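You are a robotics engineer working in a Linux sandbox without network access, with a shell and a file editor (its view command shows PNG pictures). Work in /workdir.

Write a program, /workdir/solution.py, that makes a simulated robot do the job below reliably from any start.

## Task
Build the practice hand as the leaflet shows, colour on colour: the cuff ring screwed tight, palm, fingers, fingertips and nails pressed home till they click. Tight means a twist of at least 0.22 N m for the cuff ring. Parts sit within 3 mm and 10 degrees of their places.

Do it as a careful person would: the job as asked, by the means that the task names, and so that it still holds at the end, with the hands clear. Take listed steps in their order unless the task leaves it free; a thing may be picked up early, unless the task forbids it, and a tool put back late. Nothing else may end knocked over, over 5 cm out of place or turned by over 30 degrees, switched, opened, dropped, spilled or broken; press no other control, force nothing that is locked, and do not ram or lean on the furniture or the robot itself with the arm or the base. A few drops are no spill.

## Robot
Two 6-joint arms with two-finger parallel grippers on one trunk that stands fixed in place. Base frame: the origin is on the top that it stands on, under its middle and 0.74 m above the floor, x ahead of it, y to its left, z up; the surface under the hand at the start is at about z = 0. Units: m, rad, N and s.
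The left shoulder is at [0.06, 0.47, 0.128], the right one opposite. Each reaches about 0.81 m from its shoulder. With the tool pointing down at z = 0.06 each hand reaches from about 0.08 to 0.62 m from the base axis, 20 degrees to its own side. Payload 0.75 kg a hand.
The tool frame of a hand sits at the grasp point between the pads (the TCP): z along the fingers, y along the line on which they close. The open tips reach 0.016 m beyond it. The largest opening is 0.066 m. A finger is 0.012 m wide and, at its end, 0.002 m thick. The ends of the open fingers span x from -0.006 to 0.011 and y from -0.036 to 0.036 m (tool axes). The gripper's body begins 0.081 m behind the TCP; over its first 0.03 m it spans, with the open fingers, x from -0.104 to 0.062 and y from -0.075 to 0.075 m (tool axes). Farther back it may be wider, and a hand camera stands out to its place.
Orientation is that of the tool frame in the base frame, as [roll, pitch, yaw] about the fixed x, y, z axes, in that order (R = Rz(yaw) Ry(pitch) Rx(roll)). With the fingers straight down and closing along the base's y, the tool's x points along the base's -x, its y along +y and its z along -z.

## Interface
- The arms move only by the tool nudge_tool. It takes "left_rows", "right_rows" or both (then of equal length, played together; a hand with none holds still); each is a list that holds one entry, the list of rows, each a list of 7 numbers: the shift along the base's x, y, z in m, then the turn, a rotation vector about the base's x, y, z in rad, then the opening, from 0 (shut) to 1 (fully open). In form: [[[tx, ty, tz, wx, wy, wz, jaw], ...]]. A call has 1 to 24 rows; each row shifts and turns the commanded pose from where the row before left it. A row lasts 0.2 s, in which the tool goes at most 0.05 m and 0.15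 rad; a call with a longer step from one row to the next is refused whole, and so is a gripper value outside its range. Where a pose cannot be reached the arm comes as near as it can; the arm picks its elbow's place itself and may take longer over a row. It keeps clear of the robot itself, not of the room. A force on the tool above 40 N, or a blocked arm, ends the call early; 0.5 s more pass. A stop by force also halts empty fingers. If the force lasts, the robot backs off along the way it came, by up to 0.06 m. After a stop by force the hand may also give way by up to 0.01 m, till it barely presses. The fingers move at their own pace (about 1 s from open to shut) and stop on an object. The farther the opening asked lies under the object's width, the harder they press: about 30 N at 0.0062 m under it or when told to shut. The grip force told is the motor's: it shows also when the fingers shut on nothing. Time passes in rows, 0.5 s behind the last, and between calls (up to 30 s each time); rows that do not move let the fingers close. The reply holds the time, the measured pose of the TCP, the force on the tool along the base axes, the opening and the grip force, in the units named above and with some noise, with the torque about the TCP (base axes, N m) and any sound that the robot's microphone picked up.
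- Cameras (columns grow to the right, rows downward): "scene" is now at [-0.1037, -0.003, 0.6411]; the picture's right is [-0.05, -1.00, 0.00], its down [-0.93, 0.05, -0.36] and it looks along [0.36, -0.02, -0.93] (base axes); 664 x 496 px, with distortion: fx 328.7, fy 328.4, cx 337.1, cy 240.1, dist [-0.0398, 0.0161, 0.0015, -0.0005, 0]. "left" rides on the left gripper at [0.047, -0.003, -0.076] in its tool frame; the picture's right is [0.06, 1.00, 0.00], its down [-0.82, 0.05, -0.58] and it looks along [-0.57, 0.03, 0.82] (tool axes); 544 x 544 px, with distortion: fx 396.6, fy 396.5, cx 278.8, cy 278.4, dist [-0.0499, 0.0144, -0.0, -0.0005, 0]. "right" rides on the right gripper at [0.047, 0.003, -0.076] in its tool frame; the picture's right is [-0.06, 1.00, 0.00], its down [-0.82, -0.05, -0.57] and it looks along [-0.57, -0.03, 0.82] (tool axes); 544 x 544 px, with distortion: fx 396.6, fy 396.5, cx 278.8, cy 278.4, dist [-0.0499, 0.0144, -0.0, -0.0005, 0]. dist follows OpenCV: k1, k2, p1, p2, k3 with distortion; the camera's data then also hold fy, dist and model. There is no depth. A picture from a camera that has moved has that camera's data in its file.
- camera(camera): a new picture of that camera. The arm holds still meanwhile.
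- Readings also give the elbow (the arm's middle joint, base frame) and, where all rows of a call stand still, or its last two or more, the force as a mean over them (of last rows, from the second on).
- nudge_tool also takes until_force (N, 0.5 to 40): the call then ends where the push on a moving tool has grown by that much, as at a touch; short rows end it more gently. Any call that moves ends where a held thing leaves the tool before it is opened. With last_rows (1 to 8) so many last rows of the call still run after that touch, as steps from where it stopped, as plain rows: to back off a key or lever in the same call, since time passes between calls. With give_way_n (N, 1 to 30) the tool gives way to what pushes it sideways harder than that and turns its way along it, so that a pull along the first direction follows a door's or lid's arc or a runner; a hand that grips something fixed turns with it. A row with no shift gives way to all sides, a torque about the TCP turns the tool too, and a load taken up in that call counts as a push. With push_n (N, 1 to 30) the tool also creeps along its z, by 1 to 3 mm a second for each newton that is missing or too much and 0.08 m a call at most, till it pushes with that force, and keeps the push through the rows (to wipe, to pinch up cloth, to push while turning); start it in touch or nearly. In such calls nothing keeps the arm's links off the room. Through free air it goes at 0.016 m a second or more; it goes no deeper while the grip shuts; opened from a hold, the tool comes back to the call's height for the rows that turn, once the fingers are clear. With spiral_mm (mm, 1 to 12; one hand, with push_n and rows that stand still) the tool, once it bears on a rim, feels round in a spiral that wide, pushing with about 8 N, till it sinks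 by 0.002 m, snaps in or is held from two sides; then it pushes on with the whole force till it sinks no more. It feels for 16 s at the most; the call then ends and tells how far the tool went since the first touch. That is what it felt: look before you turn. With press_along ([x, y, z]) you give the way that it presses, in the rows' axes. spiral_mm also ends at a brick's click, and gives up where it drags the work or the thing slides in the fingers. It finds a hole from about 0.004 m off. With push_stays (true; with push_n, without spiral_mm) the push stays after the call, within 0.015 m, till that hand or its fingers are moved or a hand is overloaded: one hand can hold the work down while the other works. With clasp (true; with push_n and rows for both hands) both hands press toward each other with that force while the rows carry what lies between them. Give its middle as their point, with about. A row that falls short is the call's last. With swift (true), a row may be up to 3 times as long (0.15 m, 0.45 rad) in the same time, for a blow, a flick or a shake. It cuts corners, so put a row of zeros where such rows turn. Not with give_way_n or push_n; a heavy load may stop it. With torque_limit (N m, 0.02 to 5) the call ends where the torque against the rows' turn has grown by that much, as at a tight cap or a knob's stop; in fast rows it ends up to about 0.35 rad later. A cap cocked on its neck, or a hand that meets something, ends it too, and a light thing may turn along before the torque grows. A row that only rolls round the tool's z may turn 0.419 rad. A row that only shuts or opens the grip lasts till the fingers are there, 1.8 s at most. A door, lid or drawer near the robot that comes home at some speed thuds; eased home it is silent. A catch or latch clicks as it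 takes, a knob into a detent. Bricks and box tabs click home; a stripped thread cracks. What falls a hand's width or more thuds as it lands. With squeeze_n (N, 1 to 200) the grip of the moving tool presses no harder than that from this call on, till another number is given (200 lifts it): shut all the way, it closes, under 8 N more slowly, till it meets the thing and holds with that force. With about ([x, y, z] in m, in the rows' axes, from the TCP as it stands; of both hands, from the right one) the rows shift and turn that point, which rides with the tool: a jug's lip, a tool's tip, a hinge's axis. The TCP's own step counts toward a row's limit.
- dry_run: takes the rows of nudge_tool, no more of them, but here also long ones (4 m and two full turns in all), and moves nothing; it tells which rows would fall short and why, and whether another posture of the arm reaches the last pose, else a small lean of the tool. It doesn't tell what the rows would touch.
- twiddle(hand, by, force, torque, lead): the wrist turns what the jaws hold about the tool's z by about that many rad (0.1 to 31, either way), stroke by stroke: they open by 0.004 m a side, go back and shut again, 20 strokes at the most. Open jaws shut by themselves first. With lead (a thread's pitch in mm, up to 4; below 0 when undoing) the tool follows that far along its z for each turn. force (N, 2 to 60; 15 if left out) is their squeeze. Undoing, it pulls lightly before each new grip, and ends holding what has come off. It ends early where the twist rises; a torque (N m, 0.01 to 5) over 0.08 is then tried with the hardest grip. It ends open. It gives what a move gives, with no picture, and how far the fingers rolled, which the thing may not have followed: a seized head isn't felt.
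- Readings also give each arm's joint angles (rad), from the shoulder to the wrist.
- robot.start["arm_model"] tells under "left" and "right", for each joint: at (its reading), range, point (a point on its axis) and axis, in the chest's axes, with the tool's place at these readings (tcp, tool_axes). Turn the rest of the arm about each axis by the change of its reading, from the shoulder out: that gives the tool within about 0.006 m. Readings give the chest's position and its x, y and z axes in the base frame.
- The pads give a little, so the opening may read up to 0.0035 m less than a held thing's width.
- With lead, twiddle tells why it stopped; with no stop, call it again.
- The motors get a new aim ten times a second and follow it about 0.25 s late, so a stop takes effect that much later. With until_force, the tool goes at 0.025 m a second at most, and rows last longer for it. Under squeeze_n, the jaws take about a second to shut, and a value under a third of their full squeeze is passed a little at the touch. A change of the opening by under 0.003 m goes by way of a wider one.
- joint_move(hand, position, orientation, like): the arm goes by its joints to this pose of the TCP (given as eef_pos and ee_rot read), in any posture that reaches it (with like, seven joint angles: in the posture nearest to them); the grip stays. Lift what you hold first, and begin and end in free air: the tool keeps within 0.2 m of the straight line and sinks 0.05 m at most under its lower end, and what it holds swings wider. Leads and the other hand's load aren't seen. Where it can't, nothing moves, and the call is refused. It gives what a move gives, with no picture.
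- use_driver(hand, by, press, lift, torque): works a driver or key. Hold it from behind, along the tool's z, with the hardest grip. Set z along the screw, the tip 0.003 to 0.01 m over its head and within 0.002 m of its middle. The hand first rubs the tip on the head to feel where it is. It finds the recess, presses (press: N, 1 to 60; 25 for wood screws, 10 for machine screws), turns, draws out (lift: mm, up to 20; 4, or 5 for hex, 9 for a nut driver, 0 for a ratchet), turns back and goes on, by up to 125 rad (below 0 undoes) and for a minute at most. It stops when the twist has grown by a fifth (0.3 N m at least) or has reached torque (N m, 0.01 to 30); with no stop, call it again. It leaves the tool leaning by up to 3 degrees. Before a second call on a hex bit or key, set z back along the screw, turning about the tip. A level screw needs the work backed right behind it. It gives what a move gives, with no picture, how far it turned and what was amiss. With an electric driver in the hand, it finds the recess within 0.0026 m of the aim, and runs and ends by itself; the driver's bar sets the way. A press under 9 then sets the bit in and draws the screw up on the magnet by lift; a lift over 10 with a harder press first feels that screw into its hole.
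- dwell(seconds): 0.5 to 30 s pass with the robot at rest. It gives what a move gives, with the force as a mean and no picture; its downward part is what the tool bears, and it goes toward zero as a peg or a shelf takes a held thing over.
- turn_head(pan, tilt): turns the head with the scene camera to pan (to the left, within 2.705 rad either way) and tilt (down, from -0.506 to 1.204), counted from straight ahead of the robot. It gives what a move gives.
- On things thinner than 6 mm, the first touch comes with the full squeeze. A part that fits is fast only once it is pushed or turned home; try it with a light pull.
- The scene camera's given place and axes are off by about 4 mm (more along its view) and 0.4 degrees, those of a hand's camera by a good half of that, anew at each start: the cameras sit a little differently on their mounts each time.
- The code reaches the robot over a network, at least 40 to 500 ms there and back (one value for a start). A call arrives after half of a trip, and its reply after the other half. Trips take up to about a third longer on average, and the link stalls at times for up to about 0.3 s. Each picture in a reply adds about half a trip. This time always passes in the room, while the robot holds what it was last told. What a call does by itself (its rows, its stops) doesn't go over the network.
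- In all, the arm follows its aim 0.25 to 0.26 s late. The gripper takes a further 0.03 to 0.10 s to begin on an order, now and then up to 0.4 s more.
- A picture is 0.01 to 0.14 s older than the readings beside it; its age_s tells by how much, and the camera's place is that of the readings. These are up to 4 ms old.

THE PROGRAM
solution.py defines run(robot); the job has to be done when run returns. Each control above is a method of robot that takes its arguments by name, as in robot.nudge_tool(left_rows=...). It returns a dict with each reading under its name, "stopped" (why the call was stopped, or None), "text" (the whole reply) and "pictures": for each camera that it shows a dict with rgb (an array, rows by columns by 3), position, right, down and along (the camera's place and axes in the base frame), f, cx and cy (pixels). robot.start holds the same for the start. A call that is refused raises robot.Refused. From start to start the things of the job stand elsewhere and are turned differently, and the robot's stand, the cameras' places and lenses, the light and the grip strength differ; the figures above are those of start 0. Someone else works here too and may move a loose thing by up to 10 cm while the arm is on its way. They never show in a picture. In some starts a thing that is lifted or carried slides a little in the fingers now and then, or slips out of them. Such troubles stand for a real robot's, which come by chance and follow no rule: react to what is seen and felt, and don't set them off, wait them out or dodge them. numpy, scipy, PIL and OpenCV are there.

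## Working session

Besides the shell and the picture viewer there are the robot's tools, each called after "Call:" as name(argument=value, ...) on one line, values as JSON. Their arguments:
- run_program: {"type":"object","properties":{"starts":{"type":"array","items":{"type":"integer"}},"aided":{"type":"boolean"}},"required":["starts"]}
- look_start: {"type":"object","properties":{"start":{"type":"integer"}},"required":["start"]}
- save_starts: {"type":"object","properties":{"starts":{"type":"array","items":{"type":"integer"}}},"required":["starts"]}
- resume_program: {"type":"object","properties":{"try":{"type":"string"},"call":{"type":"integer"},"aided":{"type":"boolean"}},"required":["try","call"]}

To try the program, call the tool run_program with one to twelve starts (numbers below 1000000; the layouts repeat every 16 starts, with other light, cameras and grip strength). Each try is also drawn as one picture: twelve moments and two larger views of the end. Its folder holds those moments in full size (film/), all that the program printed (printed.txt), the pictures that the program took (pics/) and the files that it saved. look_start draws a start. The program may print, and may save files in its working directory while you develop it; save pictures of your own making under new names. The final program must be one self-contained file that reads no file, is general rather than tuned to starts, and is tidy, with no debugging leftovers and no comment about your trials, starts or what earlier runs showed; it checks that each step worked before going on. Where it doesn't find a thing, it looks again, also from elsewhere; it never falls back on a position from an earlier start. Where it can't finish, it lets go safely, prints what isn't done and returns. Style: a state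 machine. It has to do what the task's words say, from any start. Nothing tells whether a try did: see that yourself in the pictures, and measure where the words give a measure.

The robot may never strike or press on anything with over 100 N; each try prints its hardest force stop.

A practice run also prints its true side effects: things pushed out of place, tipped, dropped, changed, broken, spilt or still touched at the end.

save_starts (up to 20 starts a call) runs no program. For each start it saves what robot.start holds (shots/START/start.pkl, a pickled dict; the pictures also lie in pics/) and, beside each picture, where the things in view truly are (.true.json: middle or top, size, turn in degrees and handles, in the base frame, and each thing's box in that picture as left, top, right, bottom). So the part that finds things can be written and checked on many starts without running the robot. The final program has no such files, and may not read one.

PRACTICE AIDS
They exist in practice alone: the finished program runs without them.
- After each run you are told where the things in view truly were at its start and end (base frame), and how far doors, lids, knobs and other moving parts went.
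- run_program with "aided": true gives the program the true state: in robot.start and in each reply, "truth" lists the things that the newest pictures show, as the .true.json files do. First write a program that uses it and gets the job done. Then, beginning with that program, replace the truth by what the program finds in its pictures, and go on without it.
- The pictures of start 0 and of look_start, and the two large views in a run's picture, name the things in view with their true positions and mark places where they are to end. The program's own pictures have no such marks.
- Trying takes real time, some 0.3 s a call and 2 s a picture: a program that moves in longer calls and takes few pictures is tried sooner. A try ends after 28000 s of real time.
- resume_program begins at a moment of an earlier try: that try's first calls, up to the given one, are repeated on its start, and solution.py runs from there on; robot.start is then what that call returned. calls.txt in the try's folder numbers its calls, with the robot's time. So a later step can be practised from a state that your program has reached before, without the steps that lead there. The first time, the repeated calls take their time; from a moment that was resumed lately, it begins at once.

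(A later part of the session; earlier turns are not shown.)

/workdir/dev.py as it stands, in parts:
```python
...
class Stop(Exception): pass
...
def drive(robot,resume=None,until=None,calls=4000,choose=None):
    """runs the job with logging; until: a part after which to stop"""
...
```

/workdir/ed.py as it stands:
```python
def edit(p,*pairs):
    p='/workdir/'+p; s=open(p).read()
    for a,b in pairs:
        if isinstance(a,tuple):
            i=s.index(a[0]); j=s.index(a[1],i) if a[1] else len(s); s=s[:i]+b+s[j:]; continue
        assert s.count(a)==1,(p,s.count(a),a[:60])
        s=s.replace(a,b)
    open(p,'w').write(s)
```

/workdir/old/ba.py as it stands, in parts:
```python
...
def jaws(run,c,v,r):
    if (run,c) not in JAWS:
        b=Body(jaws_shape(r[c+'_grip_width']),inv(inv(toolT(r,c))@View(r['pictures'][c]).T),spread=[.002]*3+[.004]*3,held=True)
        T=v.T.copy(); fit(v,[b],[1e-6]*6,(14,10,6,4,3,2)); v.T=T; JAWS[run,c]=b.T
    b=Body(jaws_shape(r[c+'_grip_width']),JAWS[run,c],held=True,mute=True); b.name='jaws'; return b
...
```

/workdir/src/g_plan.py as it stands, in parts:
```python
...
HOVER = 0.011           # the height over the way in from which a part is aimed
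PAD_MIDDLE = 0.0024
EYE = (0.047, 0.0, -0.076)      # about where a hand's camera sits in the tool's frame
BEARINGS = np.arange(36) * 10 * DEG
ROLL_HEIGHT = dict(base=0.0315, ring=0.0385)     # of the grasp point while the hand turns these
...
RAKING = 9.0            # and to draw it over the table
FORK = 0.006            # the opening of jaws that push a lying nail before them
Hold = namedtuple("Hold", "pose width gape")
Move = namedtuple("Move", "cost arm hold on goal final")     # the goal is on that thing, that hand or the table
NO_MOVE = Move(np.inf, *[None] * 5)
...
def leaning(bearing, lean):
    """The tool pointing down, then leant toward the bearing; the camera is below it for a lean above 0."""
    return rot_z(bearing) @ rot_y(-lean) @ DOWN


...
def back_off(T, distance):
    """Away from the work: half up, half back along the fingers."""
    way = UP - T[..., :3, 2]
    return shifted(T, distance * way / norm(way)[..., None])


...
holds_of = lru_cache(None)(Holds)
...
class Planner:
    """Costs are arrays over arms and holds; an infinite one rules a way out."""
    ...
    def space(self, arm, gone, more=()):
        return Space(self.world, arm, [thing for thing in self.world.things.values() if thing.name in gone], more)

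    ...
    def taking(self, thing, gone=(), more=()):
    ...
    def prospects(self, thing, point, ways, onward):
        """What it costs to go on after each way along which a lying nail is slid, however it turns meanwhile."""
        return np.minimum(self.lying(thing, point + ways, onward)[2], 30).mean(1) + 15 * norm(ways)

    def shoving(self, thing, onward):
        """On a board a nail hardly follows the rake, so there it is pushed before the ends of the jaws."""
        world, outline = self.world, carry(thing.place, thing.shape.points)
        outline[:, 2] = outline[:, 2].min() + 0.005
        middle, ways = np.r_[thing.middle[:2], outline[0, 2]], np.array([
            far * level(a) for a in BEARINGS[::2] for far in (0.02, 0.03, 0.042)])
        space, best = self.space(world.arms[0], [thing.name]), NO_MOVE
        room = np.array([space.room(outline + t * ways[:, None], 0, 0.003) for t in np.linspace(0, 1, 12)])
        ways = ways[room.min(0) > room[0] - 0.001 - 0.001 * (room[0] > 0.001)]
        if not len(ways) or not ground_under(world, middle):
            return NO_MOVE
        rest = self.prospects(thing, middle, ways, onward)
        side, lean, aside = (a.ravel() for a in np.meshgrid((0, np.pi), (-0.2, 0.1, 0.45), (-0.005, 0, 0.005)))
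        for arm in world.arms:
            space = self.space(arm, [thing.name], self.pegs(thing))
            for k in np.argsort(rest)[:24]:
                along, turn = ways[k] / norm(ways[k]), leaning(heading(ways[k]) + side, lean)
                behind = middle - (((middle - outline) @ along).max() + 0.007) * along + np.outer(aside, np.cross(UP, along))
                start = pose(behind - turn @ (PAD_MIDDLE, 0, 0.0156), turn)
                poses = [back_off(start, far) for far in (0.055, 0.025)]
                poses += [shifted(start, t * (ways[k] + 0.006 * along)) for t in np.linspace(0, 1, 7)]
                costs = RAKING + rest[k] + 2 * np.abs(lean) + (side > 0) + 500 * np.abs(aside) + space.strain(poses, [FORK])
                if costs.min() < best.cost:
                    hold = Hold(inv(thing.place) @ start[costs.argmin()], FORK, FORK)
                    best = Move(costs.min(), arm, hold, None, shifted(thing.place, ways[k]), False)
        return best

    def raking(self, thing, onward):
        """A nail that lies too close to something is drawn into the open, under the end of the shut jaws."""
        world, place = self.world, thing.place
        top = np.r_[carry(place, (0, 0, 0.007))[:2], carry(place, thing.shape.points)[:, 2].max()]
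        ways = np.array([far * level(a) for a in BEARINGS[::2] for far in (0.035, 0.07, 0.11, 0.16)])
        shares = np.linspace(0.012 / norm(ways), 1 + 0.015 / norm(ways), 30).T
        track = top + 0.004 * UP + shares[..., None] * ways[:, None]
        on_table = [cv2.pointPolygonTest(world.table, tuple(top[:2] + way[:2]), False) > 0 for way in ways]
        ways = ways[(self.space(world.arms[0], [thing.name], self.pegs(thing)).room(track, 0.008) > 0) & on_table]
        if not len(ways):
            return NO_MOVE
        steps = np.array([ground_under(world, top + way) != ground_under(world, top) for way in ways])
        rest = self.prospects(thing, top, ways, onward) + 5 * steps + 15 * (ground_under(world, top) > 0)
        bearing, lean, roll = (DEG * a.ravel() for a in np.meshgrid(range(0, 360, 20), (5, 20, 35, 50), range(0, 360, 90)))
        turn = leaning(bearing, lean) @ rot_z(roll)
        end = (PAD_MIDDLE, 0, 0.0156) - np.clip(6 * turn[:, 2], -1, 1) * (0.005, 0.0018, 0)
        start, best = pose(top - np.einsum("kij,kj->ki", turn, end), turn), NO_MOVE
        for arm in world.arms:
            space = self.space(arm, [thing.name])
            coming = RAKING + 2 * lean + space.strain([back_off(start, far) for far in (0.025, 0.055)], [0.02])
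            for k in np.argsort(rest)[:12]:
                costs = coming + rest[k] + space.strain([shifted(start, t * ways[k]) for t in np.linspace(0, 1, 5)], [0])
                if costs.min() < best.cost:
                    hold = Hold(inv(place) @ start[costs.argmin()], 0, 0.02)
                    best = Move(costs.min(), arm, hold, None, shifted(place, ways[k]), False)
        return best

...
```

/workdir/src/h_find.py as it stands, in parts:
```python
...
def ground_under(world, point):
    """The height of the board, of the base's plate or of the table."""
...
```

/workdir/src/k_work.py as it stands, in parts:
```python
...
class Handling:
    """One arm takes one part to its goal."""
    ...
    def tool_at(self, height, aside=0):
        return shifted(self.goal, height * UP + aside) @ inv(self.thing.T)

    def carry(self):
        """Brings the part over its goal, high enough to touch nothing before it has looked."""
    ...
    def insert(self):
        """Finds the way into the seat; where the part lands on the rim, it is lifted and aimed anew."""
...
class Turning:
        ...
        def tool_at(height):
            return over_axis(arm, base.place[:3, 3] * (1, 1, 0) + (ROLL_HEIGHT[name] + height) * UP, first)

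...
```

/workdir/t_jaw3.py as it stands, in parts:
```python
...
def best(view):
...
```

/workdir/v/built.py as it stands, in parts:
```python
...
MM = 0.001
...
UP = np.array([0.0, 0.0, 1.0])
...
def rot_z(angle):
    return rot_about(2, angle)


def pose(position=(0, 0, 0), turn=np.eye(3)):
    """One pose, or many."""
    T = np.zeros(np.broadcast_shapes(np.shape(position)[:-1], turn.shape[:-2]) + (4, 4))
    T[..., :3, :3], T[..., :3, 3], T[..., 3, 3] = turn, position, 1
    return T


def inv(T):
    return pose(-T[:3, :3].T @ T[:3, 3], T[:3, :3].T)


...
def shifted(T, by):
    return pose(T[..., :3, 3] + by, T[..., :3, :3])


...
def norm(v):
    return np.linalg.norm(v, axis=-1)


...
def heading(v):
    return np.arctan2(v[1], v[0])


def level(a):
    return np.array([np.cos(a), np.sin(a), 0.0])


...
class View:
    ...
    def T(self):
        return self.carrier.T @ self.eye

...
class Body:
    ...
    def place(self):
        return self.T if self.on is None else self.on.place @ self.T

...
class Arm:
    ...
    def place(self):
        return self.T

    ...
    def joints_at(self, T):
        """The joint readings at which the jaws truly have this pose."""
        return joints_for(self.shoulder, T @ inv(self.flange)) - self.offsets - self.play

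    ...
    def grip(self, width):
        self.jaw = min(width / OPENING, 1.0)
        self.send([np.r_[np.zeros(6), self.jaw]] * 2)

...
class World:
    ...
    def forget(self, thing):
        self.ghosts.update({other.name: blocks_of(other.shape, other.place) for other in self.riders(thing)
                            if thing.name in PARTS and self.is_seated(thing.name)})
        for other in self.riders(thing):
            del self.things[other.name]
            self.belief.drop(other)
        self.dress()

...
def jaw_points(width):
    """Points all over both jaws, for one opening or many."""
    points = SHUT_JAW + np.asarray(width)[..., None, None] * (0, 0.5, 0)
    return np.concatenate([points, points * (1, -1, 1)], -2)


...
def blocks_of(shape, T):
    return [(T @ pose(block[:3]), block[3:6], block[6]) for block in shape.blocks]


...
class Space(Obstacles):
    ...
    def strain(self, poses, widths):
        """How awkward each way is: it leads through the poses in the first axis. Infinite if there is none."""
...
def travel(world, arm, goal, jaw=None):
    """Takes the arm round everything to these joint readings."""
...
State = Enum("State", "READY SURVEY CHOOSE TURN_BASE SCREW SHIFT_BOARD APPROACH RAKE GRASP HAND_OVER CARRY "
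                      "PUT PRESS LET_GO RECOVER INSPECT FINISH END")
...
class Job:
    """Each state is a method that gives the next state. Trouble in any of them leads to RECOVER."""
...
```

```bash
cd /workdir && cat > ex_shove.py <<'EOF'
import dev
from dev import *
rng=np.random.default_rng()
S=dict(k=0,n={},drop=False,last=None)
def choose(job):
    world,planner=job.world,job.planner; job.handling=None; S['k']+=1; S['drop']=False
    b=world['finger board']; local=lambda p:(carry(inv(b.place),p)*1e3).round()
    lying=[t for t in world.things.values() if t.kind=='nail' and t.on is None]
    if S['last']:
        n,a,g,b0=S['last']; S['last']=None
        if n in world.things: print('SHOVED',n,'wanted',((g-a)*1e3).round()[:2],'got',((world[n].middle-a)*1e3).round()[:2],'now',local(world[n].middle),'board',((b.place[:3,3]-b0)*1e3).round()[:2],'taking',planner.taking(world[n]).min().round(1))
        else: print('SHOVED and lost',n)
    for t in lying:
        h=holds_of(t.name); job.task='the %s %d'%(t.name,S['k'])
        if S['n'].get(t.name,0)>=3: continue
        p0=Planner.prospects
        if S['n'].get(t.name,0)%2==0 and planner.taking(t).min()<12:
            pegs=np.array([T[:3,3] for T,_,_ in blocks_of(b.shape,b.place)[1:]])
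            Planner.prospects=lambda s,t,p,ways,o:400*norm(((p+ways)[:,None]-pegs)[...,:2]).min(1)+rng.random(len(ways))
        try: m=planner.shoving(t,np.zeros((2,len(h.poses))))
        finally: Planner.prospects=p0
        print('TRY',t.name,'down' if t.place[2,1]>0 else 'up','at',local(t.middle),'taking',planner.taking(t).min().round(1),'cost',round(m.cost,1))
        if not np.isfinite(m.cost): S['n'][t.name]=9; continue
        print('   way in nail',(t.place[:3,:3].T@(m.goal-t.place)[:3,3]*1e3).round())
        S['n'][t.name]=S['n'].get(t.name,0)+1
        S['last']=(t.name,t.middle,carry(m.goal,t.shape.middle),b.place[:3,3].copy())
        job.handling=Handling(world,t,m); return State.APPROACH
    left=[t for t in world.things.values() if t.kind=='nail' and t.on is not None]
    if not left: raise Stop()
    t=min(left,key=lambda t:planner.taking(t).min()+2*rng.random()); h=holds_of(t.name); c=planner.taking(t)
    others=np.array([x.middle for x in world.things.values() if x.kind!='board'])
    spots=[carry(b.place,(x,y,.02)) for x in (-.085,-.06,-.036,-.012,.012,.036,.06,.085) for y in (-.022,.022)]
    spots=[p for p in spots if norm((others-p)[:,:2]).min()>.05]
    goals=np.array([pose(p,rot_z(a)) for p in spots for a in BEARINGS[::2]]); best=(np.inf,)
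    for a,arm in enumerate(world.arms):
        for k in np.argsort(c[a])[:8]:
            if not np.isfinite(c[a,k]): continue
            x=c[a,k]+planner.space(arm,[t.name]).strain([shifted(goals@h.poses[k],z*UP) for z in (.01,.05)],[.02])+rng.random(len(goals))
            if x.min()<best[0]: best=(x.min(),arm,h[k],goals[x.argmin()])
    if not np.isfinite(best[0]): print('NO WAY'); raise Stop()
    S['drop']=True; job.task='the %s %d'%(t.name,S['k'])
    job.handling=Handling(world,t,Move(best[0],best[1],best[2],None,best[3],False)); return State.APPROACH
def go(robot):
    carry0=Job.carry
    Job.plan_anew=lambda s,direct:State.CARRY
    def carry_(job):
        h=job.handling; a=h.arm
        if S['drop']:
            S['drop']=False; travel(job.world,a,a.joints_at(h.tool_at(0.04))); a.go(h.tool_at(0.008)); print('DROP'); a.grip(0.02); a.held=None; job.world.forget(h.thing); return State.RECOVER
        return carry0(job)
    Job.carry=carry_
    slide0=Handling.slide
    def slide(h,start):
        print('    jaws low %.1f want %.1f nail low %.1f'%(1e3*carry(h.arm.T,jaw_points(FORK))[:,2].min(),1e3*carry(start,jaw_points(FORK))[:,2].min(),1e3*carry(h.thing.place,h.thing.shape.points)[:,2].min())); slide0(h,start)
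    Handling.slide=slide
    dev.drive(robot,calls=270,choose=choose)
EOF
cat > solution.py <<'EOF'
import sys; sys.path.insert(0,'/workdir')
import ex_shove
def run(robot): ex_shove.go(robot)
EOF
python3 -c "import ex_shove"
```

```text
(no output)
```

Call:
run_program(starts=[1111,1116,1121,1122,1114], aided=true)

```text
start 1111: the program ran to its end; ended at 569 s after 271 calls; force stops 0; side effects: none; picture: runs/055_start1111/film.png
truly, at the start (base frame, m): practice hand base middle [0.17, 0.015, 0.019], turned -103.0 degrees; wrist piece middle [0.089, 0.23, 0.025], turned -47.0 degrees; cuff ring middle [0.077, -0.324, 0.008], turned -176.0 degrees; palm piece middle [0.384, -0.288, 0.065], turned -103.0 degrees; red-banded finger middle [0.386, 0.089, 0.019], turned -110.0 degrees; red-banded fingertip middle [0.402, 0.192, 0.018], turned -19.0 degrees; red nail tip middle [0.301, -0.268, 0.03], turned -80.0 degrees; yellow-banded finger middle [0.088, 0.15, 0.025], turned 56.0 degrees; yellow-banded fingertip middle [0.031, -0.069, 0.02], turned 37.0 degrees; yellow nail tip middle [0.319, -0.362, 0.03], turned -80.0 degrees; green-banded finger middle [0.057, 0.335, 0.027], turned 59.0 degrees; green-banded fingertip middle [0.33, 0.106, 0.022], turned 163.0 degrees; green nail tip middle [0.293, -0.221, 0.03], turned -80.0 degrees; blue-banded finger middle [0.283, -0.02, 0.026], turned -26.0 degrees; blue-banded fingertip middle [0.37, -0.039, 0.021], turned 165.0 degrees; blue nail tip middle [0.285, -0.173, 0.03], turned -80.0 degrees
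truly, at the end (base frame, m): practice hand base middle [0.17, 0.015, 0.019], turned -103.0 degrees; wrist piece middle [0.089, 0.23, 0.025], turned -47.0 degrees; cuff ring middle [0.077, -0.324, 0.008], turned -176.0 degrees; palm piece middle [0.381, -0.288, 0.065], turned -103.0 degrees; red-banded finger middle [0.386, 0.089, 0.019], turned -110.0 degrees; red-banded fingertip middle [0.402, 0.192, 0.018], turned -19.0 degrees; red nail tip middle [0.299, -0.269, 0.03], turned -80.0 degrees; yellow-banded finger middle [0.088, 0.15, 0.025], turned 56.0 degrees; yellow-banded fingertip middle [0.031, -0.069, 0.02], turned 37.0 degrees; yellow nail tip middle [0.258, 0.159, 0.013], turned -67.0 degrees; green-banded finger middle [0.057, 0.335, 0.027], turned 59.0 degrees; green-banded fingertip middle [0.33, 0.106, 0.022], turned 163.0 degrees; green nail tip middle [0.29, -0.222, 0.03], turned -80.0 degrees; blue-banded finger middle [0.283, -0.02, 0.026], turned -26.0 degrees; blue-banded fingertip middle [0.37, -0.039, 0.021], turned 165.0 degrees; blue nail tip middle [0.22, 0.175, 0.013], turned 143.0 degrees
stopped seated 0 owed 0 tight False {'the blue nail 1': 1, 'the blue nail 2': 1, 'the blue nail 3': 1, 'the blue nail 4': 1, 'the yellow nail 6': 1, 'the yellow nail 7': 1} 271 calls 553 s

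start 1116: the program ran to its end; ended at 566 s after 271 calls; force stops 0; side effects: none; picture: runs/055_start1116/film.png
truly, at the start (base frame, m): practice hand base middle [0.092, -0.229, 0.019], turned 93.0 degrees; wrist piece middle [0.137, 0.161, 0.025], turned 122.0 degrees; cuff ring middle [0.388, -0.252, 0.008], turned 116.0 degrees; palm piece middle [0.362, -0.392, 0.014], turned 72.0 degrees; red-banded finger middle [0.359, 0.318, 0.019], turned 48.0 degrees; red-banded fingertip middle [0.053, 0.227, 0.018], turned -162.0 degrees; red nail tip middle [0.199, -0.276, 0.03], turned -91.0 degrees; yellow-banded finger middle [0.387, 0.374, 0.025], turned -21.0 degrees; yellow-banded fingertip middle [0.237, -0.009, 0.02], turned 88.0 degrees; yellow nail tip middle [0.197, -0.372, 0.03], turned -91.0 degrees; green-banded finger middle [0.121, -0.001, 0.027], turned 130.0 degrees; green-banded fingertip middle [0.067, 0.184, 0.022], turned 4.0 degrees; green nail tip middle [0.2, -0.228, 0.03], turned -91.0 degrees; blue-banded finger middle [0.178, -0.012, 0.026], turned 60.0 degrees; blue-banded fingertip middle [0.138, 0.343, 0.021], turned 100.0 degrees; blue nail tip middle [0.201, -0.18, 0.03], turned -91.0 degrees
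truly, at the end (base frame, m): practice hand base middle [0.092, -0.229, 0.019], turned 93.0 degrees; wrist piece middle [0.137, 0.161, 0.025], turned 122.0 degrees; cuff ring middle [0.388, -0.252, 0.008], turned 116.0 degrees; palm piece middle [0.362, -0.392, 0.014], turned 72.0 degrees; red-banded fingertip middle [0.053, 0.227, 0.018], turned -162.0 degrees; red nail tip middle [0.198, -0.276, 0.03], turned -91.0 degrees; yellow-banded fingertip middle [0.237, -0.009, 0.02], turned 88.0 degrees; yellow nail tip middle [0.197, -0.372, 0.03], turned -91.0 degrees; green-banded finger middle [0.121, -0.001, 0.027], turned 130.0 degrees; green-banded fingertip middle [0.067, 0.184, 0.022], turned 4.0 degrees; green nail tip middle [0.234, 0.175, 0.013], turned 65.0 degrees; blue-banded finger middle [0.178, -0.012, 0.026], turned 60.0 degrees; blue-banded fingertip middle [0.138, 0.343, 0.021], turned 100.0 degrees; blue nail tip middle [0.185, 0.345, 0.003], turned 178.0 degrees; purple-banded finger middle [0.262, 0.077, 0.02], turned -142.0 degrees; purple-banded fingertip middle [0.332, 0.005, 0.018], turned -107.0 degrees
stopped seated 0 owed 0 tight False {'the blue nail 2': 1, 'the blue nail 3': 1, 'the blue nail 4': 1, 'the green nail 6': 1} 271 calls 544 s

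start 1121: the program ran to its end; ended at 555 s after 271 calls; force stops 0; side effects: hand board is still touched; picture: runs/055_start1121/film.png
truly, at the start (base frame, m): practice hand base middle [0.25, 0.002, 0.019], turned -44.0 degrees; wrist piece middle [0.019, 0.181, 0.025], turned 35.0 degrees; cuff ring middle [0.078, -0.312, 0.008], turned -67.0 degrees; palm piece middle [0.351, -0.262, 0.055], turned -95.0 degrees; red-banded finger middle [0.37, 0.191, 0.019], turned -16.0 degrees; red-banded fingertip middle [0.165, 0.119, 0.018], turned -79.0 degrees; red nail tip middle [0.162, -0.278, 0.03], turned -93.0 degrees; yellow-banded finger middle [0.06, 0.295, 0.025], turned 18.0 degrees; yellow-banded fingertip middle [0.365, -0.074, 0.02], turned 157.0 degrees; yellow nail tip middle [0.157, -0.374, 0.03], turned -93.0 degrees; green-banded finger middle [0.089, 0.23, 0.027], turned 77.0 degrees; green-banded fingertip middle [0.33, 0.389, 0.022], turned 131.0 degrees; green nail tip middle [0.165, -0.23, 0.03], turned -93.0 degrees; blue-banded finger middle [0.362, 0.3, 0.026], turned 88.0 degrees; blue-banded fingertip middle [0.102, 0.03, 0.021], turned 52.0 degrees; blue nail tip middle [0.168, -0.182, 0.03], turned -93.0 degrees
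truly, at the end (base frame, m): practice hand base middle [0.25, 0.002, 0.019], turned -44.0 degrees; wrist piece middle [0.019, 0.181, 0.025], turned 35.0 degrees; cuff ring middle [0.078, -0.312, 0.008], turned -67.0 degrees; palm piece middle [0.351, -0.262, 0.055], turned -95.0 degrees; red-banded finger middle [0.37, 0.191, 0.019], turned -16.0 degrees; red-banded fingertip middle [0.165, 0.119, 0.018], turned -79.0 degrees; red nail tip middle [0.161, -0.28, 0.03], turned -93.0 degrees; yellow-banded finger middle [0.06, 0.295, 0.025], turned 18.0 degrees; yellow-banded fingertip middle [0.365, -0.074, 0.02], turned 157.0 degrees; yellow nail tip middle [0.157, -0.376, 0.03], turned -93.0 degrees; green-banded finger middle [0.089, 0.23, 0.027], turned 77.0 degrees; green-banded fingertip middle [0.33, 0.389, 0.022], turned 131.0 degrees; green nail tip middle [0.164, -0.232, 0.03], turned -93.0 degrees; blue-banded finger middle [0.362, 0.3, 0.026], turned 88.0 degrees; blue-banded fingertip middle [0.102, 0.03, 0.021], turned 52.0 degrees; blue nail tip middle [0.231, 0.162, 0.013], turned -126.0 degrees
stopped seated 0 owed 0 tight False {'the blue nail 2': 1, 'the blue nail 3': 1, 'the blue nail 4': 1, 'the purple nail 6': 1} 271 calls 567 s

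start 1122: the program ran to its end; ended at 617 s after 271 calls; force stops 0; side effects: none; picture: runs/055_start1122/film.png
truly, at the start (base frame, m): practice hand base middle [0.128, 0.052, 0.019], turned 1.0 degrees; wrist piece middle [0.248, 0.138, 0.025], turned 176.0 degrees; cuff ring middle [0.342, 0.307, 0.008], turned -101.0 degrees; palm piece middle [0.01, 0.251, 0.055], turned 69.0 degrees; red-banded finger middle [0.231, -0.282, 0.019], turned 123.0 degrees; red-banded fingertip middle [0.262, -0.235, 0.018], turned 112.0 degrees; red nail tip middle [0.165, 0.259, 0.03], turned 87.0 degrees; yellow-banded finger middle [0.096, -0.228, 0.035], turned -65.0 degrees; yellow-banded fingertip middle [0.014, -0.135, 0.02], turned 50.0 degrees; yellow nail tip middle [0.169, 0.355, 0.03], turned 87.0 degrees; green-banded finger middle [0.029, 0.109, 0.027], turned 41.0 degrees; green-banded fingertip middle [0.169, -0.037, 0.022], turned -103.0 degrees; green nail tip middle [0.162, 0.211, 0.03], turned 87.0 degrees; blue-banded finger middle [0.266, 0.069, 0.026], turned 66.0 degrees; blue-banded fingertip middle [0.251, -0.114, 0.021], turned -71.0 degrees; blue nail tip middle [0.16, 0.164, 0.03], turned 87.0 degrees
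truly, at the end (base frame, m): practice hand base middle [0.128, 0.052, 0.019], turned 1.0 degrees; wrist piece middle [0.248, 0.138, 0.025], turned 176.0 degrees; cuff ring middle [0.342, 0.307, 0.008], turned -101.0 degrees; palm piece middle [0.01, 0.251, 0.055], turned 69.0 degrees; red-banded finger middle [0.231, -0.282, 0.019], turned 123.0 degrees; red-banded fingertip middle [0.262, -0.235, 0.018], turned 112.0 degrees; red nail tip middle [0.126, -0.129, 0.013], turned 117.0 degrees; yellow-banded finger middle [0.097, -0.228, 0.035], turned -65.0 degrees; yellow-banded fingertip middle [0.014, -0.135, 0.02], turned 50.0 degrees; yellow nail tip middle [0.169, 0.357, 0.03], turned 87.0 degrees; green-banded finger middle [0.029, 0.109, 0.027], turned 41.0 degrees; green-banded fingertip middle [0.169, -0.037, 0.022], turned -103.0 degrees; green nail tip middle [0.163, 0.213, 0.03], turned 88.0 degrees; blue-banded finger middle [0.266, 0.069, 0.026], turned 66.0 degrees; blue-banded fingertip middle [0.251, -0.114, 0.021], turned -71.0 degrees; blue nail tip middle [0.16, 0.165, 0.03], turned 88.0 degrees
stopped seated 0 owed 0 tight False {'the red nail 2': 1, 'the red nail 3': 1, 'the red nail 4': 1, 'the purple nail 6': 1} 271 calls 595 s

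start 1114: the program ran to its end; ended at 540 s after 271 calls; force stops 0; side effects: hand little nail is still touched; picture: runs/055_start1114/film.png
truly, at the start (base frame, m): practice hand base middle [0.298, 0.005, 0.019], turned 52.0 degrees; wrist piece middle [0.101, 0.191, 0.025], turned -48.0 degrees; cuff ring middle [0.027, -0.16, 0.008], turned 116.0 degrees; palm piece middle [0.367, -0.291, 0.013], turned -108.0 degrees; red-banded finger middle [0.339, 0.416, 0.019], turned 73.0 degrees; red-banded fingertip middle [0.419, 0.253, 0.018], turned 0.0 degrees; red nail tip middle [0.187, -0.256, 0.03], turned -90.0 degrees; yellow-banded finger middle [0.13, 0.056, 0.025], turned -77.0 degrees; yellow-banded fingertip middle [0.189, 0.379, 0.02], turned 87.0 degrees; yellow nail tip middle [0.188, -0.352, 0.03], turned -90.0 degrees; green-banded finger middle [0.112, 0.299, 0.027], turned -157.0 degrees; green-banded fingertip middle [0.335, 0.163, 0.022], turned 112.0 degrees; green nail tip middle [0.187, -0.208, 0.03], turned -90.0 degrees; blue-banded finger middle [0.111, -0.05, 0.026], turned 151.0 degrees; blue-banded fingertip middle [0.16, 0.01, 0.021], turned -170.0 degrees; blue nail tip middle [0.187, -0.16, 0.03], turned -90.0 degrees
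truly, at the end (base frame, m): practice hand base middle [0.298, 0.005, 0.019], turned 52.0 degrees; wrist piece middle [0.101, 0.191, 0.025], turned -48.0 degrees; cuff ring middle [0.027, -0.16, 0.008], turned 116.0 degrees; palm piece middle [0.367, -0.291, 0.013], turned -108.0 degrees; red-banded finger middle [0.339, 0.416, 0.019], turned 73.0 degrees; red nail tip middle [0.232, 0.157, 0.013], turned -104.0 degrees; yellow-banded finger middle [0.13, 0.056, 0.025], turned -77.0 degrees; yellow-banded fingertip middle [0.189, 0.379, 0.02], turned 87.0 degrees; yellow nail tip middle [0.185, -0.354, 0.03], turned -89.0 degrees; green-banded finger middle [0.112, 0.299, 0.027], turned -157.0 degrees; green-banded fingertip middle [0.335, 0.163, 0.022], turned 112.0 degrees; green nail tip middle [0.184, -0.21, 0.03], turned -90.0 degrees; blue-banded finger middle [0.111, -0.05, 0.026], turned 151.0 degrees; blue-banded fingertip middle [0.16, 0.01, 0.021], turned -170.0 degrees; blue nail tip middle [0.184, -0.162, 0.03], turned -90.0 degrees; purple-banded finger middle [0.252, 0.226, 0.03], turned 149.0 degrees
stopped seated 0 owed 0 tight False {'the red nail 2': 1, 'the red nail 3': 1, 'the red nail 4': 1, 'the purple nail 6': 1} 271 calls 519 s
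```

```bash
cd /workdir && cp old/solution_final_052.py solution.py; for r in runs/055_*; do echo == $r; grep -E "TRY|way in|SHOVED|jaws low|DROP|NO WAY|: the |stopped|Error" $r/log.txt | cut -c1-200; done
```

```text
== runs/055_start1111
   [92 nudge_tool] stopped in row 12 (right hand): the held thing left the tool; RESET
the blue nail 1: the right arm was stopped: stopped in row 12 (right hand): the held thing left the tool; the commanded pose is now the measured one
TRY blue nail up at [-93.   9.  12.] taking 6.2 cost 20.6
   way in nail [27. -1. 12.]
    jaws low 9.9 want 8.7 nail low 8.0
SHOVED blue nail wanted [-15.  26.] got [-14.  27.] now [-65.  22.  13.] board [-0.  0.] taking inf
TRY blue nail up at [-65.  22.  13.] taking inf cost 17.5
   way in nail [ -5.   0. -19.]
    jaws low 9.2 want 8.7 nail low 8.0
SHOVED blue nail wanted [19.  7.] got [15. 11.] now [-54.   6.  13.] board [-0.  0.] taking 5.7
TRY blue nail up at [-54.   6.  13.] taking 5.7 cost 17.5
   way in nail [ 7.  0. 19.]
    jaws low 10.0 want 10.2 nail low 9.5
SHOVED blue nail wanted [-19.  -7.] got [-20.  -7.] now [-61.  26.  11.] board [ 0. -0.] taking inf
DROP
TRY yellow nail down at [-82.  -1.  14.] taking 6.0 cost 17.5
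   way in nail [-23.   3. -19.]
    jaws low 10.2 want 10.7 nail low 10.0
SHOVED yellow nail wanted [23. 19.] got [ 8. 27.] now [-54.  -9.  12.] board [0. 0.] taking 6.2
TRY yellow nail down at [-54.  -9.  12.] taking 6.2 cost 16.7
   way in nail [18.  1. 10.]
    jaws low 10.7 want 10.1 nail low 9.4
== runs/055_start1114
DROP
TRY red nail down at [-75.  45.  14.] taking 7.1 cost 17.2
   way in nail [ -4.   0. -20.]
    jaws low 10.5 want 10.1 nail low 9.4
SHOVED red nail wanted [19. -7.] got [ 19. -10.] now [-84.  26.  13.] board [-0.  0.] taking inf
TRY red nail down at [-84.  26.  13.] taking inf cost 19.3
   way in nail [  2.   2. -42.]
    jaws low 9.8 want 10.0 nail low 9.3
SHOVED red nail wanted [ 32. -27.] got [ 30. -22.] now [-89.  16.  14.] board [ 14. -17.] taking 7.6
TRY red nail down at [-89.  16.  14.] taking 7.6 cost 18.9
   way in nail [-17.  -1.  25.]
    jaws low 9.4 want 9.3 nail low 8.6
SHOVED red nail wanted [-15.  26.] got [-17.  29.] now [-60.  32.  13.] board [0. 0.] taking inf
DROP
TRY purple nail down at [-75.  -7.  13.] taking 5.9 cost 18.0
   way in nail [-19.  -1.  -7.]
    jaws low 9.6 want 10.1 nail low 9.4
SHOVED purple nail wanted [15. 13.] got [18. 15.] now [-61. -26.  13.] board [0. 0.] taking 17.2
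TRY purple nail down at [-61. -26.  13.] taking 17.2 cost 19.6
   way in nail [ 5. -0. 30.]
    jaws low 10.2 want 11.5 nail low 10.8
== runs/055_start1116
DROP
TRY blue nail down at [105.  21.  13.] taking inf cost 20.2
   way in nail [ 3. -0. 20.]
    jaws low 10.8 want 10.5 nail low 9.8
SHOVED blue nail wanted [-3. 20.] got [-8. 19.] now [124.  30.  13.] board [0. 0.] taking 6.3
TRY blue nail down at [124.  30.  13.] taking 6.3 cost 16.1
   way in nail [19.  2.  4.]
    jaws low 9.5 want 9.6 nail low 8.9
SHOVED blue nail wanted [-20.   0.] got [-22.  -7.] now [116.  52.  14.] board [0. 0.] taking 5.7
TRY blue nail down at [116.  52.  14.] taking 5.7 cost 17.1
   way in nail [  5.  -1. -19.]
    jaws low 9.8 want 10.0 nail low 9.3
SHOVED blue nail wanted [  3. -20.] got [-11.  -7.] now [109.  63.   4.] board [0. 0.] taking inf
DROP
TRY green nail down at [-84.   2.  12.] taking 7.4 cost 19.0
   way in nail [ 18.   3. -23.]
    jaws low 9.8 want 9.0 nail low 8.3
SHOVED green nail wanted [-23.  19.] got [-4. 25.] now [-59.   7.  12.] board [0. 0.] taking 6.8
TRY green nail down at [-59.   7.  12.] taking 6.8 cost 17.2
   way in nail [-16.   2.  12.]
    jaws low 10.7 want 10.2 nail low 9.5
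== runs/055_start1121
DROP
TRY blue nail down at [-81.  41.  11.] taking 15.6 cost 19.2
   way in nail [-24.  -5. -34.]
    jaws low 9.1 want 8.8 nail low 8.1
SHOVED blue nail wanted [39. 14.] got [40. 10.] now [-73.  38.  13.] board [24.  8.] taking 18.9
TRY blue nail down at [-73.  38.  13.] taking 18.9 cost 17.2
   way in nail [-12.  -2. -27.]
    jaws low 10.0 want 9.9 nail low 9.2
SHOVED blue nail wanted [28. 10.] got [ 8. 14.] now [-60.  28.  14.] board [0. 0.] taking 19.0
TRY blue nail down at [-60.  28.  14.] taking 19.0 cost 19.5
   way in nail [17. -3. 25.]
    jaws low 10.5 want 10.6 nail low 9.9
SHOVED blue nail wanted [-23. -19.] got [-22. -16.] now [-73.  52.  14.] board [0. 0.] taking 5.7
DROP
TRY purple nail up at [-110.  -29.   13.] taking 22.1 cost 19.2
   way in nail [ -8.  -1. -29.]
    jaws low 9.5 want 9.7 nail low 9.0
SHOVED purple nail wanted [-30.   0.] got [-18.   8.] now [-99. -13.  12.] board [0. 0.] taking inf
TRY purple nail up at [-99. -13.  12.] taking inf cost 26.0
   way in nail [ 15.  -8. -10.]
    jaws low 9.3 want 7.3 nail low 6.6
== runs/055_start1122
DROP
TRY red nail down at [68.  6. 11.] taking 11.0 cost 18.1
   way in nail [-20.   5.  22.]
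    jaws low 9.6 want 9.3 nail low 8.6
SHOVED red nail wanted [ 28. -10.] got [29. -9.] now [ 60. -23.  12.] board [ 0. -0.] taking inf
TRY red nail down at [ 60. -23.  12.] taking inf cost 20.9
   way in nail [ -3.  -0. -30.]
    jaws low 9.0 want 9.0 nail low 8.3
SHOVED red nail wanted [-23. -19.] got [-14. -13.] now [47. -9. 12.] board [0. 0.] taking 9.6
TRY red nail down at [47. -9. 12.] taking 9.6 cost 17.1
   way in nail [ 1.  1. 20.]
    jaws low 9.6 want 9.5 nail low 8.8
SHOVED red nail wanted [15. 13.] got [13.  9.] now [ 55. -22.  14.] board [0. 0.] taking 12.9
DROP
TRY purple nail down at [107.  26.  12.] taking inf cost 20.9
   way in nail [ -7.  -2. -29.]
    jaws low 9.1 want 8.9 nail low 8.2
```

```bash
cd /workdir && cat runs/055_*/log.txt | grep -c SHOVED; python3 - <<'EOF'
from ed import edit
edit('src/g_plan.py',
(('''    def shoving(self, thing, onward):
''','''    def raking(self, thing, onward):'''),'''    def shoving(self, thing, onward):
        """On a board a nail hardly follows the rake, so there it is pushed before the ends of the jaws."""
        world, outline = self.world, carry(thing.place, thing.shape.points)
        outline[:, 2] = outline[:, 2].min() + 0.005
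        middle = np.r_[thing.middle[:2], outline[0, 2]]
        ways = np.array([far * level(a) for a in BEARINGS[::2] for far in (0.02, 0.03)])
        space = self.space(world.arms[0], [thing.name])
        room = np.array([space.room(outline + t * ways[:, None], 0, 0.003) for t in np.linspace(0, 1, 12)])
        free = room.min(0) > room[0] - 0.001 - 0.001 * (room[0] > 0.001)
        if not free.any() or not ground_under(world, middle):
            return NO_MOVE
        ways, snags, best = ways[free], (0.003 - room[4:, free].min(0)) / MM, NO_MOVE
        rest = self.prospects(thing, middle, ways, onward) + snags
        side, lean, aside = (a.ravel() for a in np.meshgrid((0, np.pi), (-0.2, 0.1, 0.45), (-0.005, 0, 0.005)))
        awkward = RAKING + 2 * np.abs(lean) + (side > 0) + 500 * np.abs(aside)
        for arm in world.arms:
            space = self.space(arm, [thing.name], self.pegs(thing))
            for k in np.argsort(rest)[:24]:
                along, turn = ways[k] / norm(ways[k]), leaning(heading(ways[k]) + side, lean)
                behind = middle - (((middle - outline) @ along).max() + 0.007) * along
                start = pose(behind + np.outer(aside, np.cross(UP, along)) - turn @ JAW_END, turn)
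                poses = [back_off(start, far) for far in (0.055, 0.025)]
                poses += [shifted(start, t * (ways[k] + 0.006 * along)) for t in np.linspace(0, 1, 7)]
                costs = awkward + rest[k] + space.strain(poses, [FORK])
                if costs.min() < best.cost:
                    hold = Hold(inv(thing.place) @ start[costs.argmin()], FORK, FORK)
                    best = Move(costs.min(), arm, hold, None, shifted(thing.place, ways[k]), False)
        return best

'''),
('''PAD_MIDDLE = 0.0024
''','''PAD_MIDDLE = 0.0024
JAW_END = (PAD_MIDDLE, 0.0, 0.0156)
'''),
('end = (PAD_MIDDLE, 0, 0.0156) - np.clip','end = JAW_END - np.clip'))
EOF
sed -i '/^for s in range(16)/,$d' t1092.py; python3 t1092.py; python3 lg.py 054_start1098 631 724 -v | cut -c1-190 | head -70
```

```text
19
853 mid [-17.22 -31.12] dir [0.67 0.74] 21.9 0.01399 | ('l 27.3 L-85 b109 ->(0.30,0.23)', 'way', array([ -8.55, -18.08,   0.  ]), 'from', array([-6.89, -9.28, 13.98])) 1.8
875 mid [ -7.43 -34.59] dir [-0.35  0.94] 45.3 0.006 | ('l 45.3 L-84 b120 ->(0.30,0.26)', 'way', array([ -1.85, -19.91,  -0.  ]), 'from', array([-10.18, -10.1 ,  13.12])) 1.6
920 mid [-10.54 -36.74] dir [-0.61  0.79] 26.0 0.006 | ('l 26.0 L96 b275 ->(0.27,0.23)', 'way', array([-16.78,  24.87,   0.  ]), 'from', array([ -0.8 , -60.12,  15.37])) 1.9
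966 mid [-10.77 -35.67] dir [-0.57  0.82] 35.7 0.006 | ('l 35.7 L-85 b115 ->(0.31,0.26)', 'way', array([ 11.18, -16.58,   0.  ]), 'from', array([-28.77, -17.93,  13.38])) 1.6
1010 mid [ -8.74 -33.45] dir [-0.33  0.94] 33.4 0.006 | ('l 33.4 L-89 b101 ->(0.32,0.23)', 'way', array([ -2.09, -19.89,   0.  ]), 'from', array([-11.22,  -9.21,  11.09])) 1.8
1056 mid [-13.08 -32.85] dir [-0.37  0.93] 24.8 0.006 | ('l 24.8 L95 b280 ->(0.27,0.22)', 'way', array([-7.26, 29.11,  0.  ]), 'from', array([-11.9 , -58.25,  14.75])) 1.6
1103 mid [ -9.83 -20.79] dir [0.12 0.99] 25.1 0.006 | ('l 25.1 L94 b283 ->(0.27,0.22)', 'way', array([ 2.09, 19.89,  0.  ]), 'from', array([-17.41, -44.99,  14.5 ])) 1.8
1148 mid [ -8.47 -19.71] dir [0.19 0.98] 23.4 0.01399 | ('l 25.4 L100 b279 ->(0.27,0.22)', 'way', array([ 2.09, 19.89,  0.  ]), 'from', array([-16.02, -43.75,  13.23])) 1.8
1241 mid [-11.67 -17.11] dir [0.3  0.95] 21.5 0.006 | ('l 21.5 L93 b279 ->(0.27,0.22)', 'way', array([ 8.77, 17.98,  0.  ]), 'from', array([-22.62, -39.56,  14.98])) 2.0
1378 mid [-18.77 -17.19] dir [0.28 0.96] 18.9 0.006 | ('l 18.9 L93 b270 ->(0.27,0.21)', 'way', array([ 2.09, 19.89,  0.  ]), 'from', array([-21.37, -41.95,  15.1 ])) 1.9
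  look 631 r ok |purple nail m0.65 n132 d[0.1,0.6,0.1,-0.2,-0.1,0.5]
    let_go no truth
#631 CHOOSE the purple nail
#631 APPROACH the blue nail r 1 L24 b0
  look 635 r ok |blue nail m0.71 n111 d[0.1,0.7,0.6,0.1,0,0.3]
  look 635 r ok |blue nail m0.70 n115 d[0,0.1,0.1,0,0,0.2]
#635 GRASP the blue nail
  look 637 r ok |blue nail m0.69 n120 d[0.4,0.5,0.8,0.1,-0.1,0.1]
    settle 640 [0.2,-0.1,-0.3]
   [641 nudge_tool] stopped in row 2 (right hand): the force on the tool passed its limit at 40 N (the readings are from after the stop); RESET
the blue nail: the right arm was stopped: stopped in row 2 (right hand): the force on the tool passed its limit at 40 N (the readings are from after the stop)
#641 RECOVER the blue nail
#644 SURVEY the blue nail
    run missing [] bad [('base',[6.3,-0.1,-6.4],0,0),('red finger',[5.7,0,-4.9],0,0),('green finger',[6.5,0.6,-4.3],0,0),('wrist',[5.2,0.1,-6.2],0,0),('yellow finger',[5.
#646 CHOOSE the blue nail
#646 APPROACH the blue nail r 3.5 L32 b0
  look 649 r ok |blue nail m0.62 n149 d[2.3,1.2,1.2,0.2,-0.1,-0.4]
  look 649 r ok |blue nail m0.61 n145 d[0,0.1,0.1,0,0,0.1]
#649 GRASP the blue nail
  look 651 r ok |blue nail m0.70 n124 d[0.6,-0.2,0.4,-0.1,0,-0.1]
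    settle 654 [0.7,0.4,0.3]
    grip 655 w2.5 f27
  look 658 r ok |blue nail m0.45 n115 d[-0.6,1.5,0.8,3.3,3.3,-11.2]
  look 658 r FAIL |nail board m0.04 n199 d[0,0,0,0,0,0]
the blue nail: the nail board is not where it was
#659 RECOVER the blue nail
#662 SURVEY the blue nail
  look 666 r ok |nail board m0.56 n265 d[4.7,6.9,0.7,0,-0.1,1.2]
  look 666 r ok |green nail m0.67 n106 d[0,0,0,0,0,-0.1]
  look 668 r ok |nail board m0.79 n111 d[-0.6,-1.3,-0.3,0,0,0.1]
  look 668 r ok |blue nail m0.36 n101 d[0.1,0.1,0.1,-0.3,0.1,0.1]
  look 670 r ok |nail board m0.55 n227 d[0.3,1.7,1.2,0.1,-0.2,0.2]
  look 670 r ok |yellow nail m0.64 n84 d[0,0,0,0.1,0,-0.1]
    run missing [] bad [('base',[6.1,-0.1,-6.4],1,0),('red finger',[5.6,-0.1,-4.9],0,0),('green finger',[6.3,0.5,-4.3],0,0),('wrist',[5,0,-6.2],0,0),('yellow finger',[5.4
#670 CHOOSE the blue nail
#670 APPROACH the blue nail r 5.6 L24 b0
  look 675 r ok |blue nail m0.37 n138 d[0.4,-1.1,-0.1,-0.1,0.1,0.6]
  look 675 r ok |blue nail m0.40 n110 d[0,0,-0.1,0,0,0.1]
#675 GRASP the blue nail
  look 677 r ok |blue nail m0.41 n124 d[0.3,0.3,0.4,0,-0.1,0.1]
    settle 680 [0.3,-0.1,0.1]
    grip 681 w2.6 f26
  look 684 r ok |blue nail m0.35 n109 d[-0.9,0.7,1,2.4,2.5,-14.3]
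  look 684 r FAIL |nail board m0.08 n210 d[0,0,0,0,0,0]
the blue nail: the nail board is not where it was
#685 RECOVER the blue nail
#688 SURVEY the blue nail
  look 692 r ok |nail board m0.85 n149 d[3,6.4,1.3,0.2,-0.2,1.5]
  look 692 r ok |yellow nail m0.68 n131 d[0,0,0.1,0,0,0]
    run missing [] bad [('base',[6,-0.2,-6.4],1,0),('red finger',[5.5,-0.2,-4.9],0,0),('green finger',[6.3,0.5,-4.3],0,0),('wrist',[4.9,0,-6.2],0,0),('yellow finger',[5.4
#692 CHOOSE the blue nail
#692 APPROACH the blue nail r 7.6 L-24 b180
  look 696 r ok |blue nail m0.54 n172 d[1.2,0.1,-0.8,-1,-0.3,-0.6]
  look 696 r ok |blue nail m0.54 n172 d[0,-0.1,-0.1,-0.3,0,0]
#696 GRASP the blue nail
  look 698 r ok |blue nail m0.52 n206 d[0.7,-0.4,0.2,0,-0.4,-0.4]
    settle 701 [-0.6,0,-0.9]
    grip 702 w2.5 f27
  look 705 r ok |blue nail m0.64 n26 d[0.7,0,0.1,0.6,-2.2,-1.2]
  look 705 r ok |nail board m0.76 n127 d[-0.4,-0.3,0.5,0.1,-0.2,1]
    lift True in hand [0.1,-0.7,-1.3,1.5,-0.7,1.8] w2.5
#705 CARRY the blue nail r 7.6 L-24 b180
  look 708 r FAIL |blue nail m0.03 n24 d[0,0,0,0,0,0]
  look 708 r FAIL |blue tip m0.52 n3 d[0,0,0,0,0,0]
  look 708 r ok |green tip m0.53 n32 d[-1.4,-0.8,-0.8,-0.1,-0.1,0.1]
#708 PUT the blue nail
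  look 710 r FAIL |blue nail m0.16 n28 d[0,0,0,0,0,0]
  look 710 r ok |blue tip m0.68 n45 d[0.2,0.7,0.4,0.1,-0.1,0.1]
    settle 714 [-0.3,0.4,-0.2]
    lower 716 off [1,0.6,5.8,0.5,-0.8,-0.2] F [1,2,7] w2.4
```

```bash
cd /workdir && python3 build.py /workdir/solution.py && cp -r src old/src_1745 && cp solution.py old/solution_final_056.py; head -40 solution.py | cut -c1-130; python3 -c "
import ast,sys; ast.parse(open('/workdir/solution.py').read())
sys.path.insert(0,'/workdir'); import solution; print(solution.State.SHOVE, solution.FORK)"; grep -nE "open\(|pickle|truth|/workdir|import " solution.py
```

```text
undefined set()
unused {None, 'shift_board', 'recover', 'turn_base', 'survey', 'choose', '__getitem__', 'finish', 'ready', 'inspect'}
set only set()
attrs? set()
3462 lines; long: 0
"""Builds the practice hand: wrist, cuff ring, palm, fingers, fingertips and nails, colour on colour.

The parts are found by fitting models of their shapes to the pictures. One filter holds their poses
together with the arms' own errors, so every look also calibrates the arm that takes it. The job
itself is the state machine Job at the end of this file.
"""
import re
from collections import Counter, namedtuple
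from enum import Enum
from functools import lru_cache
from itertools import product

import cv2
import numpy as np
from scipy.linalg import block_diag
from scipy.sparse.csgraph import dijkstra
from scipy.spatial import ConvexHull
from scipy.spatial.transform import Rotation

MM = 0.001
DEG = np.pi / 180
UP = np.array([0.0, 0.0, 1.0])


# ---------------------------------------------------------------- geometry

def rot(vector):
    return cv2.Rodrigues(np.asarray(vector, float))[0]


def rotvec(matrix):
    return Rotation.from_matrix(matrix).as_rotvec()


def rot_about(axis, angle):
    i, j = (axis + 1) % 3, (axis + 2) % 3
    R = np.zeros(np.shape(angle) + (3, 3))
    R[..., axis, axis] = 1
    R[..., i, i] = R[..., j, j] = np.cos(angle)
    R[..., j, i], R[..., i, j] = np.sin(angle), -np.sin(angle)
State.SHOVE 0.006
7:import re
8:from collections import Counter, namedtuple
9:from enum import Enum
10:from functools import lru_cache
11:from itertools import product
13:import cv2
14:import numpy as np
15:from scipy.linalg import block_diag
16:from scipy.sparse.csgraph import dijkstra
17:from scipy.spatial import ConvexHull
18:from scipy.spatial.transform import Rotation
```

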